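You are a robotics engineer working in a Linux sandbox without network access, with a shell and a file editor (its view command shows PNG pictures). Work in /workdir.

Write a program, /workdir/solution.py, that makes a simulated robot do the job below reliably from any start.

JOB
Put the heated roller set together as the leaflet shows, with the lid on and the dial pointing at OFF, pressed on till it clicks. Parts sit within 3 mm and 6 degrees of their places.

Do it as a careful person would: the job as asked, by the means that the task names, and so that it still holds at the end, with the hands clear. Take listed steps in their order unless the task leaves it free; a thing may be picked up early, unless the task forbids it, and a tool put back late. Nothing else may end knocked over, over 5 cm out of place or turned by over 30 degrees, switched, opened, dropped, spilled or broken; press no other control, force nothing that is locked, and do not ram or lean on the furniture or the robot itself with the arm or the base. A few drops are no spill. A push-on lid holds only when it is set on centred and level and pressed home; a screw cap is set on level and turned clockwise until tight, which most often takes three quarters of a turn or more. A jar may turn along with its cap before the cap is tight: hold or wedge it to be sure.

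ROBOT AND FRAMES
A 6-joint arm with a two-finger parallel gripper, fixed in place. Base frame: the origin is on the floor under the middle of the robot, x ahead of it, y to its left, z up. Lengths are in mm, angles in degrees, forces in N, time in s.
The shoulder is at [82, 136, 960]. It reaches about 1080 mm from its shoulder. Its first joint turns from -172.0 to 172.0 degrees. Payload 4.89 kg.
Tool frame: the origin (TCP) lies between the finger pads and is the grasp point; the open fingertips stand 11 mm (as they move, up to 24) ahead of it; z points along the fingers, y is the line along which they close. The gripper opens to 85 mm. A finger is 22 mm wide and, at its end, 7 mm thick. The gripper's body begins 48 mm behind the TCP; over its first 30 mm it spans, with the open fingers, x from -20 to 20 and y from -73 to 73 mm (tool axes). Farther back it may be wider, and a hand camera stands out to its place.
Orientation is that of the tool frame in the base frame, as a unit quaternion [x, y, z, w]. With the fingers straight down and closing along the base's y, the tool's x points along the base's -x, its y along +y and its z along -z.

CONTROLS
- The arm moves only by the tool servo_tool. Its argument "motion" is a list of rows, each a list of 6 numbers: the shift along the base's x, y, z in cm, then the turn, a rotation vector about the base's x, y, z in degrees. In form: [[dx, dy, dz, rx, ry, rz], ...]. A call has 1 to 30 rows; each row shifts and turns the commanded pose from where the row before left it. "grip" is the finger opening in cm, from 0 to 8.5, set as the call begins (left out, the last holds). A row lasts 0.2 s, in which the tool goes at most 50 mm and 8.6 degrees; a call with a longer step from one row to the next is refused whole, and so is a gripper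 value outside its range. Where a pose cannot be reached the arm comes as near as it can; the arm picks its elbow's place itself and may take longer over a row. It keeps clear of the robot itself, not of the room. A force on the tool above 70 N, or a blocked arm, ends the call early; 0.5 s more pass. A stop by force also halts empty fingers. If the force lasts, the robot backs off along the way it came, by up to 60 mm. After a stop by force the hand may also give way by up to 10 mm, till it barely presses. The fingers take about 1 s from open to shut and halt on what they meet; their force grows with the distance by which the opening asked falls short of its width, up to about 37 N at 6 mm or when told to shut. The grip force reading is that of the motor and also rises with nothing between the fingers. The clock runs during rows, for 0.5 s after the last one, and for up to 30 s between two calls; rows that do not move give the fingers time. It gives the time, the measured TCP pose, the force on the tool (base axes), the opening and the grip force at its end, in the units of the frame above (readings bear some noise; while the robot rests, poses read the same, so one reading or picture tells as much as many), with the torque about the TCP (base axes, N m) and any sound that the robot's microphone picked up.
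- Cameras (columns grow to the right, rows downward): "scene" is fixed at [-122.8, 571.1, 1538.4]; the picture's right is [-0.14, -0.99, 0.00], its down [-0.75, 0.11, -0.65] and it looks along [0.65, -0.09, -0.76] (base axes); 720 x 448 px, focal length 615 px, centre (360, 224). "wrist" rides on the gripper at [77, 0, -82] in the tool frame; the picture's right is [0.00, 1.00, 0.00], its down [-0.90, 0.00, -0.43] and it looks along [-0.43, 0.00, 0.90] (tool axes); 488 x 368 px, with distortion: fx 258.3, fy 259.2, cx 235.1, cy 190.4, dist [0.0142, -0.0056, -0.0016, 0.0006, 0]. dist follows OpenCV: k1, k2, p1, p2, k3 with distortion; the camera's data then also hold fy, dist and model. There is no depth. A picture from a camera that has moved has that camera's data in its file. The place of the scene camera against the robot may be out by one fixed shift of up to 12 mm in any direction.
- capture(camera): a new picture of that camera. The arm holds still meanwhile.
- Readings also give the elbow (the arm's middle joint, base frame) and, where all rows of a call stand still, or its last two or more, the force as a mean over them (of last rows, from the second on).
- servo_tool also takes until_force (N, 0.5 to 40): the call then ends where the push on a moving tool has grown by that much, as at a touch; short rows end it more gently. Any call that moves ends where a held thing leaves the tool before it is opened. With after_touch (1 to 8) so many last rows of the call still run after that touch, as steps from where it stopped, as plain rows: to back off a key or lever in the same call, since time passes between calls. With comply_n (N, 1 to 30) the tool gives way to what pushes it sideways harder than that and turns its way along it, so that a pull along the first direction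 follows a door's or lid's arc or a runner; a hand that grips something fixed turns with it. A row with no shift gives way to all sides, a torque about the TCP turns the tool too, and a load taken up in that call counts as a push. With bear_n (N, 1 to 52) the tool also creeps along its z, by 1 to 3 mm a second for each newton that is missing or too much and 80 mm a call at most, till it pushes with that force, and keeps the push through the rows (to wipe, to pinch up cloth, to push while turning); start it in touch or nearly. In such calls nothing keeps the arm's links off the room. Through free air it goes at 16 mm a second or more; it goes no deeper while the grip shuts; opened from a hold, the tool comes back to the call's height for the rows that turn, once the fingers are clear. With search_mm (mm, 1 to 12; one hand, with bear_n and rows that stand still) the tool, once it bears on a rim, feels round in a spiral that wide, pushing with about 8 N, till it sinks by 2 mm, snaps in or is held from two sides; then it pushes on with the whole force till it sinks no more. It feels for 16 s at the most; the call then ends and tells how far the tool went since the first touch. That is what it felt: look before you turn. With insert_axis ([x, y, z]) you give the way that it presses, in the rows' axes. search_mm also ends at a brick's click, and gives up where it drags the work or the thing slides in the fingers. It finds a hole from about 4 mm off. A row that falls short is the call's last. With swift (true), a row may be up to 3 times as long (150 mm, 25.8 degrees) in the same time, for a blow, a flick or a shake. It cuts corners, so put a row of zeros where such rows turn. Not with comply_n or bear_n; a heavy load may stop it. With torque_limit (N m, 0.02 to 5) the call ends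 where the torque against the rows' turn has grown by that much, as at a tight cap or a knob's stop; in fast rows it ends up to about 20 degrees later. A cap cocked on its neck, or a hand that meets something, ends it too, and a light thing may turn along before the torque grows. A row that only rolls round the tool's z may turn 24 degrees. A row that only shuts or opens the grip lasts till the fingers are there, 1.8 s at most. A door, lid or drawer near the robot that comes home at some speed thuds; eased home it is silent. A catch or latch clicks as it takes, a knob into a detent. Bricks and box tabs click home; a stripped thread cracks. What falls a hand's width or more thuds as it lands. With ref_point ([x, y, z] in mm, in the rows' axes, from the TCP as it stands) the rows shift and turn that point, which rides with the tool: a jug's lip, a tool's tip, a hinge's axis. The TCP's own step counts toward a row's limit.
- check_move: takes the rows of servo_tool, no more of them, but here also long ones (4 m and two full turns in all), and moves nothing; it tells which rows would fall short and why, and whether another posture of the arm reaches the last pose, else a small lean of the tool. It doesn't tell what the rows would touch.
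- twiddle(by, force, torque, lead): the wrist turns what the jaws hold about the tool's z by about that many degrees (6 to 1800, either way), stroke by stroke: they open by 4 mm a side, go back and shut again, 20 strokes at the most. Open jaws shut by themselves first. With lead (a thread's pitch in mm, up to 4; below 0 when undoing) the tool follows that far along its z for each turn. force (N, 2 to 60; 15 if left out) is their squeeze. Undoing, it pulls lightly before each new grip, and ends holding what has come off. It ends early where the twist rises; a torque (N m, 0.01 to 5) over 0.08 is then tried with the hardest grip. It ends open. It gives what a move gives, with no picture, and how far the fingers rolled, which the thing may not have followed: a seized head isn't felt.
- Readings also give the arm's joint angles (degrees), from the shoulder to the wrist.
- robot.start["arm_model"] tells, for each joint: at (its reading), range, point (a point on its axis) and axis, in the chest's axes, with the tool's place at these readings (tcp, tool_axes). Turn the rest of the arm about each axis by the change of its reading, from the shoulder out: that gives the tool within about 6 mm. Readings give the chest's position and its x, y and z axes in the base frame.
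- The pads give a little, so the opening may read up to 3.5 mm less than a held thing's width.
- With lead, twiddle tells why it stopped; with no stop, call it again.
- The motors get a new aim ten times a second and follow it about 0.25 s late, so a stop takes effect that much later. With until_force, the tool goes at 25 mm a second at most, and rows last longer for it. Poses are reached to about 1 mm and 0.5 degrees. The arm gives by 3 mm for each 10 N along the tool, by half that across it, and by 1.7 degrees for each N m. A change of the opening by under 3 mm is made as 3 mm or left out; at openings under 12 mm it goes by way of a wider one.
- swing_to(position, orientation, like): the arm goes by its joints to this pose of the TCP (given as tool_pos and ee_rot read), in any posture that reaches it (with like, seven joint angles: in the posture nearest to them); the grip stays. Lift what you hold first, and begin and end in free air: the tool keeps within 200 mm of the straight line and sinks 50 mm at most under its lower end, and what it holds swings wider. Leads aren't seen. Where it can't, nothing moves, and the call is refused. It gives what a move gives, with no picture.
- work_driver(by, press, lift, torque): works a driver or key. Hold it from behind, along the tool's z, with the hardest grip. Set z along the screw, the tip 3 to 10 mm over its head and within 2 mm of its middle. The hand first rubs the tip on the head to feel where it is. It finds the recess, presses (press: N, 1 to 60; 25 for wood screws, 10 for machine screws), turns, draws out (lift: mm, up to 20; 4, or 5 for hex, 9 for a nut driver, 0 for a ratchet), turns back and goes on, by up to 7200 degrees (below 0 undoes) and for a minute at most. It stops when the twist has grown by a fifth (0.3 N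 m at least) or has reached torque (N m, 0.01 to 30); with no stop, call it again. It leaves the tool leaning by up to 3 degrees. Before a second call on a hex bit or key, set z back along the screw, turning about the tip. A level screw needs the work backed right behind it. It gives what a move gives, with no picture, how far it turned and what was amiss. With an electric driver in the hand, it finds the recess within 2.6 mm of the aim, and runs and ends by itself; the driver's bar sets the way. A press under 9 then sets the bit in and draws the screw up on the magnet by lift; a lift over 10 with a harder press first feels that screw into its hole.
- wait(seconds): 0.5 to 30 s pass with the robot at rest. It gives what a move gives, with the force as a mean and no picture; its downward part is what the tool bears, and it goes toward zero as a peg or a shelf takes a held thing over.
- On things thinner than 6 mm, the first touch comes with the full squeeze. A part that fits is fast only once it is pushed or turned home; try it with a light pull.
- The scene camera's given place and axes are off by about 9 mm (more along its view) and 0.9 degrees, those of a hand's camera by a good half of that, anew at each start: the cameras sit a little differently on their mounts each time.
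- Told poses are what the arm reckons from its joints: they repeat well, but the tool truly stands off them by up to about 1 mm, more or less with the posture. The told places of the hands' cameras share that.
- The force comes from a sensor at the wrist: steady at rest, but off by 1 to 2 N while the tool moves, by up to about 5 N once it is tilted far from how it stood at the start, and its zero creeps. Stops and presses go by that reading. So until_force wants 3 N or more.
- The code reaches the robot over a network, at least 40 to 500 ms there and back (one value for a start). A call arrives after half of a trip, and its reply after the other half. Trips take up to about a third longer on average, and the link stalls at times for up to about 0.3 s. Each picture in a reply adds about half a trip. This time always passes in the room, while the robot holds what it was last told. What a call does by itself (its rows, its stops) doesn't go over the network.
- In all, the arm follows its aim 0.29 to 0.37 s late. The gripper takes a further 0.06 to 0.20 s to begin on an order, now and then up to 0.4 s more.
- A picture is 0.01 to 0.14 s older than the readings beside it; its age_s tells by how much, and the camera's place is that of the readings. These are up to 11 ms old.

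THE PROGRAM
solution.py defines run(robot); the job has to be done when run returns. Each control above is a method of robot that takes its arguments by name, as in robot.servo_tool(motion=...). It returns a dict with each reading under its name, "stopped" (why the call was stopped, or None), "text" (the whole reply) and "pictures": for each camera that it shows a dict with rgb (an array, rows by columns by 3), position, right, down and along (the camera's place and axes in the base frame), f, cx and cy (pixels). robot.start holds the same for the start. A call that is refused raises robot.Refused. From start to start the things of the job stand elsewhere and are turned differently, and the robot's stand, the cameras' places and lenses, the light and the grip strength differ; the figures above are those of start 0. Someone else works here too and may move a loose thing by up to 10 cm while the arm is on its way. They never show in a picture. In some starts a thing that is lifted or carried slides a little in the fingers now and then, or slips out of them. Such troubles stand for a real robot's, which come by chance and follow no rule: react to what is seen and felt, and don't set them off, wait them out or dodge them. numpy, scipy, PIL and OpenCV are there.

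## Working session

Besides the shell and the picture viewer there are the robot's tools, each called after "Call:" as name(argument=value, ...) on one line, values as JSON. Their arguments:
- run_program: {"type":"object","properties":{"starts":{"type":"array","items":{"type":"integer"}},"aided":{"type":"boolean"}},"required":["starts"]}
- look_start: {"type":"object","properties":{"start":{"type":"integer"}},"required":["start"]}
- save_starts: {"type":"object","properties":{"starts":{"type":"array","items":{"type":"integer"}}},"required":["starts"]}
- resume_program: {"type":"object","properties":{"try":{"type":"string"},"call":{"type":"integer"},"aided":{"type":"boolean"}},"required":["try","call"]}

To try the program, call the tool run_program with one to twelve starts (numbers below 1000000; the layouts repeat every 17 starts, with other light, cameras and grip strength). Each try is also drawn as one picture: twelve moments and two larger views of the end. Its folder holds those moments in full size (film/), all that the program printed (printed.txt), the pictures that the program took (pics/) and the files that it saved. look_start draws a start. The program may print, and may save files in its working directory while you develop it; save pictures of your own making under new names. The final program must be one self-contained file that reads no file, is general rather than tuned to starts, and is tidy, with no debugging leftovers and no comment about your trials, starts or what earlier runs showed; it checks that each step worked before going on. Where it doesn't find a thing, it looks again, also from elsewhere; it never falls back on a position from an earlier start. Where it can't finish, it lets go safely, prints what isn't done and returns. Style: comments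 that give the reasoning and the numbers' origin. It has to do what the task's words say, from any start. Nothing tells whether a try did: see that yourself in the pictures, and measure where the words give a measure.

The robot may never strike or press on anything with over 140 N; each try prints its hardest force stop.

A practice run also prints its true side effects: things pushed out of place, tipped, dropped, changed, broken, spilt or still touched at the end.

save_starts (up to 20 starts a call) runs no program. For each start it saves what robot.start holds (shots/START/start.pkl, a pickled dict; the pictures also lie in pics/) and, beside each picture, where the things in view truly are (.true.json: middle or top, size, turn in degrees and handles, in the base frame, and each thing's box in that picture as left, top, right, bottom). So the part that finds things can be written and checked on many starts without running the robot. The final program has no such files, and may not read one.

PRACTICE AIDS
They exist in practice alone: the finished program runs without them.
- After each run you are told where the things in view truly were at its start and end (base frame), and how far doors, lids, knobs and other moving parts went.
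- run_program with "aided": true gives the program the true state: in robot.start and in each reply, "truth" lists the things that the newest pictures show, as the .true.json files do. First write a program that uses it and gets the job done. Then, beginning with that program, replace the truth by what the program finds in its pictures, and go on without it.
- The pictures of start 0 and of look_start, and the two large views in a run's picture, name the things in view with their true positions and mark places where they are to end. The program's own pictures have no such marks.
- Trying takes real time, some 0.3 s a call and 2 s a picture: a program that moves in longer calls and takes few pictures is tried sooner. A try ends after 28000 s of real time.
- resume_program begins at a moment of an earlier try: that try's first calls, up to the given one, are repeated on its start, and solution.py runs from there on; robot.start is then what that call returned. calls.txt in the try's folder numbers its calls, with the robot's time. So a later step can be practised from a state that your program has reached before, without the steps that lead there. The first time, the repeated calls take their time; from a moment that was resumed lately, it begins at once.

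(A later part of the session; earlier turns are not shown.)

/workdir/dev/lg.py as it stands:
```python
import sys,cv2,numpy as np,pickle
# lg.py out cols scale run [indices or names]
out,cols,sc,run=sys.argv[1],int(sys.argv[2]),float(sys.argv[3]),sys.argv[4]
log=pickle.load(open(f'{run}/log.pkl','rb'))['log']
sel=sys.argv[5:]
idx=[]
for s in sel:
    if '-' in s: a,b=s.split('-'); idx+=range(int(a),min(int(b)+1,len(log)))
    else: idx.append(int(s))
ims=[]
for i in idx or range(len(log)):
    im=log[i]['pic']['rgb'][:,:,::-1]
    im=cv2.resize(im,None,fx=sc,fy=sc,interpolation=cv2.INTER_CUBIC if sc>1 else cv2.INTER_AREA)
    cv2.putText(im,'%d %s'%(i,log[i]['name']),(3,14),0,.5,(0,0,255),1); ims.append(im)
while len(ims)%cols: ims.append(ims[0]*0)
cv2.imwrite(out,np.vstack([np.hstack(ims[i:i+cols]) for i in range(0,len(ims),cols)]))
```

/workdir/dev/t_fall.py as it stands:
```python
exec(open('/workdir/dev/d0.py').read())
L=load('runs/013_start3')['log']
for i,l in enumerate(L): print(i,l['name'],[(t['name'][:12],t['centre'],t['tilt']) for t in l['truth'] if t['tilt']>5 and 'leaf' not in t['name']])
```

View /workdir/start0/pics/000_scene.png

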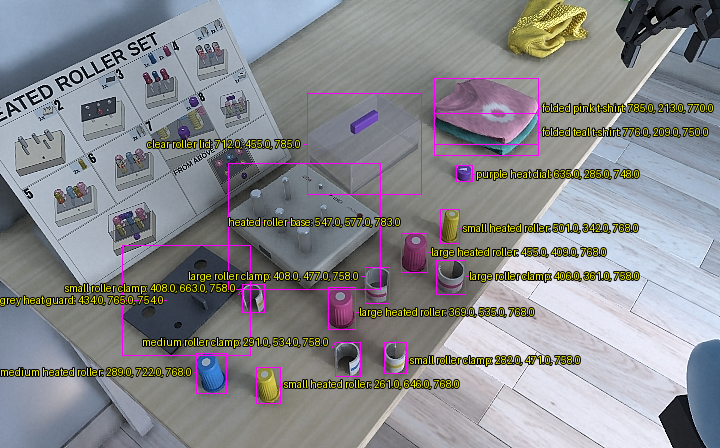

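```bash
cd /workdir; ls runs; python dev/t_fall.py | sed -n 10,30p; python dev/lg.py /tmp/m.png 4 0.8 runs/013_start3 9-24
```

```text
002_start7
003_start0
004_start0
005_start0
006_start0
007_start0
008_start0
010_start1
010_start16
011_start0
011_start10
011_start11
011_start13
011_start2
011_start3
011_start4
011_start5
011_start6
011_start7
011_start8
011_start9
012_start0
012_start2
013_start0
013_start1
013_start2
013_start3
013_start4
013_start5
014_start3
015_start1
015_start10
015_start11
015_start12
015_start6
015_start7
015_start8
015_start9
9 guard hold []
10 guard put []
11 guard seated []
12 medium roller take []
13 medium roller take [('large roller', [441.0, -479.0, 757.0], 90), ('medium heate', [407.0, -412.0, 756.0], 93)]
14 medium roller look_at [('large roller', [441.0, -479.0, 757.0], 90), ('medium heate', [407.0, -412.0, 756.0], 93)]
15 medium roller look_at [('large roller', [441.0, -479.0, 757.0], 90), ('medium heate', [407.0, -412.0, 756.0], 93)]
16 medium roller look_at [('large roller', [441.0, -479.0, 757.0], 90), ('medium heate', [407.0, -412.0, 756.0], 93)]
17 medium roller look_at [('large roller', [441.0, -479.0, 757.0], 90), ('medium heate', [407.0, -412.0, 756.0], 93)]
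18 medium roller look_at [('large roller', [441.0, -479.0, 757.0], 90), ('medium heate', [407.0, -412.0, 756.0], 93)]
19 medium roller look_at [('large roller', [441.0, -479.0, 757.0], 90), ('medium heate', [407.0, -412.0, 756.0], 93)]
20 medium roller look_at [('large roller', [441.0, -479.0, 757.0], 90), ('medium heate', [407.0, -412.0, 756.0], 93)]
21 medium roller look_at [('large roller', [441.0, -479.0, 757.0], 90), ('medium heate', [407.0, -412.0, 756.0], 93)]
22 medium roller look_at [('large roller', [441.0, -479.0, 757.0], 90), ('medium heate', [407.0, -412.0, 756.0], 93)]
23 medium roller look_at [('large roller', [441.0, -479.0, 757.0], 90), ('medium heate', [407.0, -412.0, 756.0], 93)]
24 medium roller look_at [('large roller', [441.0, -479.0, 757.0], 90), ('medium heate', [407.0, -412.0, 756.0], 93)]
```

View /tmp/m.png

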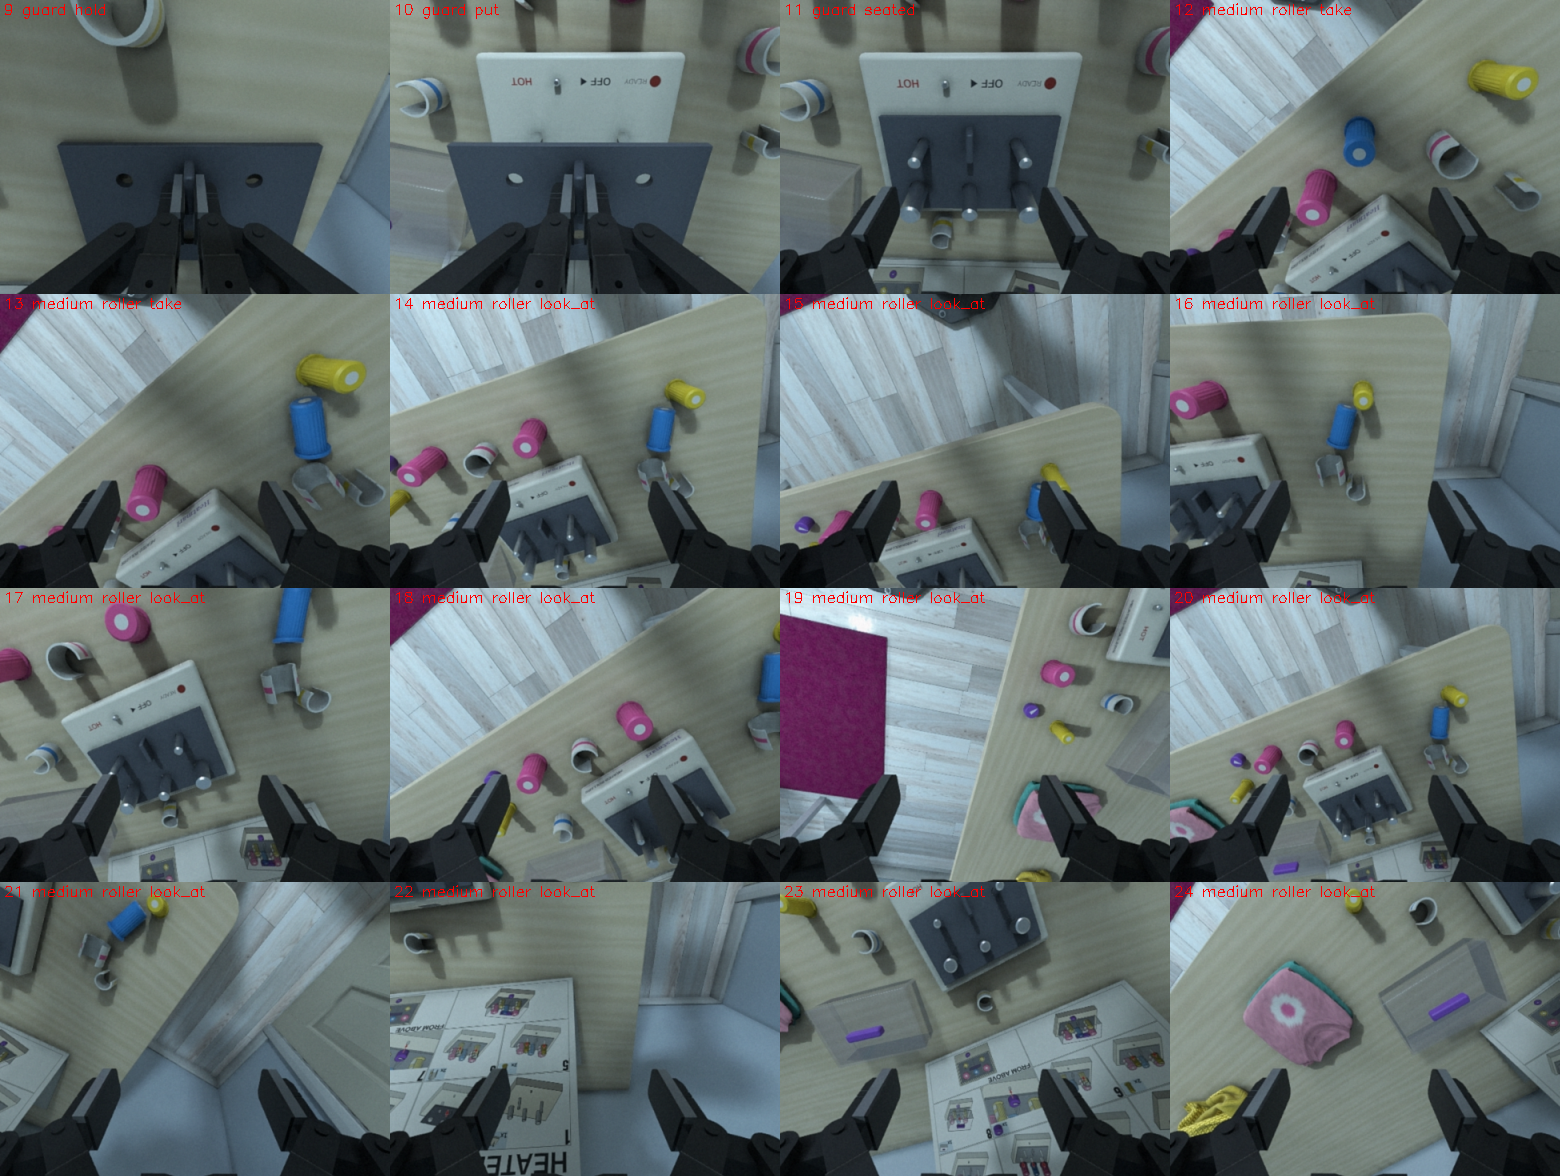

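```bash
cd /workdir; grep -n -A22 "^STEP 1 " runs/013_start3/notes.txt | cut -c1-220; cat runs/014_start3/printed.txt | cut -c1-260; for r in runs/013_start* runs/015_start*; do echo $r $(grep -c "take -> False" $r/notes.txt) $(grep -c SLIPPED $r/notes.txt); done; grep -B12 -A8 SLIPPED runs/01[35]_start*/notes.txt | cut -c1-220 | head -50
```

```text
41:STEP 1 medium roller #41 t96
42-    plan cost 5 w 28 spin -100 lean 0 roll 4 spare 440 
43-  pic 12 #45 t102 take<f<do_step lag [ 0.3 -0.7  0.1]
44-    examine medium roller 0.98 (286.3 -431.3 739.9 y-163.1 t0.0) moved [-0.2 -0.  -0. ] -0.4 err [-0.7 -0.3 -0.1] yaw 17.9 truetilt 0
45-    measure large roller 0.98 (248.6 -504.3 739.9 y-158.2 t0.0) moved [-0.2  0.3 -0. ] 0.6 err [-0.4  0.7 -0.1] yaw -136.2 truetilt 0
46-    measure small roller 0.93 (397.0 -360.0 739.9 y-164.4 t0.0) moved [-0.5 -0.  -0. ] 4.8 err [-0.  -0.  -0.1] yaw -52.4 truetilt 0
47-    measure large clamp 0.8 (383.0 -437.1 739.9 y148.4 t0.0) moved [-0.5 -0.  -0. ] -2.9 err [-0.5 -0.5 -0.1] yaw -3.6 truetilt 0
48-    measure large clamp 0.76 (198.6 -574.5 739.9 y84.2 t0.0) moved [ 0.5  0.3 -0. ] -0.9 err [-0.2  0.8 -0.1] yaw -0.8 truetilt 0
49-    measure small clamp 0.8 (471.3 -472.6 739.9 y-103.0 t0.0) moved [-0.8  0.1  0. ] -3.5 err [-0.7 -0.1 -0.1] yaw 1.0 truetilt 0
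50-    plan cost 5 w 28 spin -100 lean 0 roll 5 spare 440 
51-  take -> False
52-    plan cost 5 w 28 spin -100 lean 0 roll 5 spare 440 
53-  pic 13 #56 t124 take<f<do_step lag [ 0.3  0.1 -0.1]
54-    examine medium roller 0.02 (285.3 -437.5 739.9 y-163.0 t0.0) moved [-1.  -6.2  0. ] 0.0 err [-121.7  -25.5   11.9] yaw -172.0 truetilt 93
55-    measure large roller 0.98 (248.7 -504.5 739.9 y-158.5 t0.0) moved [-0.1  0.1 -0. ] 0.3 err [-0.3  0.5 -0.1] yaw -136.5 truetilt 0
56-    measure small roller 0.93 (397.2 -360.0 739.9 y-163.9 t0.0) moved [-0.3  0.  -0. ] 5.3 err [ 0.2  0.  -0.1] yaw -51.9 truetilt 0
57-    measure large clamp 0.25 (386.2 -436.6 739.9 y146.9 t0.0) moved [ 2.8  0.5 -0. ] -4.4 err [-56.3  40.1   0.9] yaw -83.1 truetilt 90
58-    measure large clamp 0.76 (198.7 -574.8 739.9 y85.1 t0.0) moved [ 0.7 -0.1 -0. ] 0.0 err [-0.1  0.4 -0.1] yaw 0.1 truetilt 0
59-    measure small clamp 0.42 (477.3 -470.5 739.9 y-83.7 t0.0) moved [5.2 2.3 0. ] 15.8 err [-10.7   5.8  -0.1] yaw 67.3 truetilt 0
60-    find medium roller []
61-  take -> False
62-  pic 14 #60 t130 look_at<scan<search lag [0.3 0.  0.5]
63-    find medium roller []
g 104.6 [286.9, -431.9, 865.9] [-0.4, 0.3, 0.5] [('large mp', [382.0, -439.0, 758.0], 0), ('mediumer', [287.0, -431.0, 768.0], 0)]
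0 106.3 [286.8, -432.3, 856.0] [-0.3, 0.0, 0.5] [('large mp', [382.0, -439.0, 758.0], 0), ('mediumer', [287.0, -431.0, 768.0], 0)]
1 108.1 [286.9, -431.5, 845.6] [-0.4, 0.2, 0.2] [('large mp', [382.0, -439.0, 758.0], 0), ('mediumer', [287.0, -431.0, 768.0], 0)]
2 109.9 [286.9, -431.5, 835.2] [-0.3, 0.4, 0.4] [('large mp', [382.0, -439.0, 758.0], 0), ('mediumer', [287.0, -431.0, 768.0], 0)]
3 111.6 [287.1, -431.8, 825.5] [-0.2, 0.3, 0.7] [('large mp', [439.0, -487.0, 758.0], 90), ('mediumer', [403.0, -415.0, 756.0], 93)]
4 113.3 [287.0, -432.0, 815.6] [-0.5, 0.5, 0.8] [('large mp', [436.0, -490.0, 757.0], 90), ('mediumer', [403.0, -415.0, 756.0], 93)]
5 115.1 [286.9, -432.1, 805.7] [-0.3, 0.2, 0.3] [('large mp', [436.0, -490.0, 757.0], 90), ('mediumer', [403.0, -415.0, 756.0], 93)]
6 116.8 [287.0, -431.9, 795.3] [-0.1, 0.1, 0.3] [('large mp', [436.0, -490.0, 757.0], 90), ('mediumer', [403.0, -415.0, 756.0], 93)]
7 118.6 [287.2, -431.9, 785.5] [-0.2, -0.1, 0.5] [('large mp', [436.0, -490.0, 757.0], 90), ('mediumer', [403.0, -415.0, 756.0], 93)]
runs/013_start0 0 0
runs/013_start1 8 0
runs/013_start2 3 0
runs/013_start3 2 0
runs/013_start4 0 1
runs/013_start5 0 0
runs/015_start1 0 0
runs/015_start10 0 0
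runs/015_start11 0 0
runs/015_start12 0 0
runs/015_start6 0 0
runs/015_start7 0 0
runs/015_start8 0 0
runs/015_start9 2 0
runs/013_start4/notes.txt-    find small clamp [(0.87, '(589.6 389.1 739.7 y123.9 t0.0)'), (0.78, '(383.1 543.0 739.7 y-139.4 t0.0)'), (0.56, '(341.3 503.6 739.7 y54.0 t0.0)')]
runs/013_start4/notes.txt-  pic 13 #32 t83 look_at<survey<run lag [ 0.1  0.5 -0.2]
runs/013_start4/notes.txt-    measure base 0.96 (510.4 654.5 740.3 y27.8 t0.0) moved [-0.2  0.1  0.6] -0.0 err [ 0.4 -0.5  0.3] yaw -0.2 truetilt 0
runs/013_start4/notes.txt-STEP 0 guard #32 t83
runs/013_start4/notes.txt-    plan cost 11 w 6 spin -90 lean -10 roll 20 spare 29 
runs/013_start4/notes.txt-  pic 14 #36 t89 take<f<do_step lag [-0.2  0.1 -0.2]
runs/013_start4/notes.txt-    examine guard 0.95 (428.9 885.0 739.7 y-49.7 t0.0) moved [-0.5  0.3 -0. ] -0.1 err [-0.1 -1.  -0.3] yaw -0.7 truetilt 0
runs/013_start4/notes.txt-    plan cost 11 w 6 spin -90 lean -10 roll 20 spare 28 
runs/013_start4/notes.txt-  pic 15 #43 t105 hold<take<f lag [0.3 0.1 1. ]
runs/013_start4/notes.txt-    measure guard 0.89 (429.6 885.6 739.7 y-49.6 t0.0) moved [ 0.7  0.6 -0. ] 0.1 err [ 0.6  0.6 -0.3] yaw 0.4 truetilt 0
runs/013_start4/notes.txt-    inhand 0.92 foot [-0.1  0.   0.4] rot [-0.   0.1 -0. ] H [-22.3  -0.   40.3] w 5.9
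runs/013_start4/notes.txt-    #44 t108 [407.3, 866.2, 835.7] F [0.1, -0.4, -0.1] w 0.0 {} ['stopped in row 7: the held thing left the tool; the commanded pose is now the measured one']
runs/013_start4/notes.txt:  !!SLIPPED in take
runs/013_start4/notes.txt-  pic 16 #50 t118 look_at<scan<search lag [ 0.3 -0.3  0.4]
runs/013_start4/notes.txt-    find guard [(0.95, '(427.5 882.2 739.7 y-49.1 t0.0)'), (0.6, '(427.8 882.3 739.7 y130.8 t0.0)')]
runs/013_start4/notes.txt-  search -> 
runs/013_start4/notes.txt-    plan cost 11 w 6 spin -90 lean -10 roll 20 spare 32 
runs/013_start4/notes.txt-  pic 17 #54 t125 take<f<do_step lag [-0.3 -0.1 -0.1]
runs/013_start4/notes.txt-    examine guard 0.92 (427.7 882.3 739.7 y-49.1 t0.0) moved [ 0.2  0.2 -0. ] 0.0 err [ 0.7 -0.7 -0.3] yaw -0.1 truetilt 0
runs/013_start4/notes.txt-    plan cost 11 w 6 spin -90 lean -10 roll 20 spare 32 
runs/013_start4/notes.txt-  pic 18 #61 t140 hold<take<f lag [-0.1  0.1  0.9]
```

```bash
cd /workdir; python - <<'E'
import re,glob,collections,numpy as np
S=collections.defaultdict(list)
for f in sorted(glob.glob('runs/01[35]_start*/notes.txt')):
    ctx=''
    for l in open(f):
        m=re.match(r'  pic \d+ #\d+ t\d+ (\S+)',l)
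        if m: ctx=m.group(1); first=True; continue
        m=re.match(r'    (measure|examine) ([a-z ]+?) (None|[\d.]+) ',l)
        if m and ctx.startswith('hold'): S['hold',m.group(2)].append(-1 if m.group(3)=='None' else float(m.group(3)))
        if m and 'seated' in ctx: S['seated',m.group(2)].append(-1 if m.group(3)=='None' else float(m.group(3)))
        if m and ctx.startswith('put'): S['put',m.group(2)].append(-1 if m.group(3)=='None' else float(m.group(3)))
        if m and m.group(1)=='examine' and ctx.startswith('take'): S['take',m.group(2)].append(-1 if m.group(3)=='None' else float(m.group(3)))
for k in sorted(S): print(k,len(S[k]),np.sort(S[k])[:6],np.median(S[k]))
E
```

```text
('hold', 'dial') 11 [0.73 0.74 0.77 0.77 0.78 0.8 ] 0.8
('hold', 'guard') 12 [0.67 0.68 0.79 0.82 0.85 0.86] 0.865
('hold', 'large clamp') 21 [0.55 0.58 0.6  0.63 0.68 0.7 ] 0.73
('hold', 'large roller') 20 [0.71 0.74 0.75 0.75 0.76 0.76] 0.78
('hold', 'lid') 9 [0.49 0.64 0.65 0.66 0.76 0.77] 0.76
('hold', 'medium clamp') 13 [0.52 0.54 0.68 0.69 0.69 0.7 ] 0.7
('hold', 'medium roller') 10 [0.73 0.76 0.76 0.78 0.79 0.8 ] 0.795
('hold', 'small clamp') 22 [0.55 0.57 0.57 0.63 0.63 0.63] 0.71
('hold', 'small roller') 18 [0.77 0.79 0.79 0.79 0.8  0.8 ] 0.81
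('put', 'base') 146 [-1. -1. -1. -1. -1. -1.] 0.84
('seated', 'base') 139 [0.62 0.62 0.63 0.63 0.63 0.64] 0.81
('seated', 'dial') 16 [0.88 0.91 0.92 0.93 0.94 0.94] 0.95
('seated', 'guard') 11 [0.72 0.74 0.78 0.8  0.8  0.82] 0.82
('seated', 'large clamp') 21 [0.66 0.69 0.74 0.74 0.75 0.75] 0.79
('seated', 'large roller') 20 [0.98 0.98 0.98 0.99 0.99 0.99] 0.99
('seated', 'lid') 9 [0.58 0.7  0.71 0.71 0.71 0.75] 0.71
('seated', 'medium clamp') 12 [0.68 0.7  0.75 0.76 0.76 0.8 ] 0.805
('seated', 'medium roller') 10 [0.97 0.97 0.98 0.98 0.98 0.99] 0.985
('seated', 'small clamp') 22 [0.65 0.68 0.7  0.7  0.7  0.73] 0.79
('seated', 'small roller') 18 [0.95 0.97 0.98 0.99 0.99 0.99] 0.995
('take', 'dial') 11 [0.85 0.91 0.91 0.92 0.93 0.94] 0.94
('take', 'guard') 20 [0.82 0.89 0.92 0.92 0.93 0.95] 0.975
('take', 'large clamp') 21 [0.72 0.78 0.81 0.81 0.82 0.83] 0.87
('take', 'large roller') 20 [0.87 0.87 0.89 0.9  0.9  0.93] 0.94
('take', 'lid') 10 [0.49 0.52 0.59 0.66 0.68 0.75] 0.7150000000000001
('take', 'medium clamp') 13 [0.75 0.8  0.84 0.85 0.86 0.87] 0.87
('take', 'medium roller') 12 [0.02 0.92 0.94 0.96 0.96 0.97] 0.975
('take', 'small clamp') 24 [0.12 0.74 0.75 0.8  0.82 0.82] 0.855
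('take', 'small roller') 20 [0.03 0.86 0.93 0.93 0.93 0.95] 0.96
```

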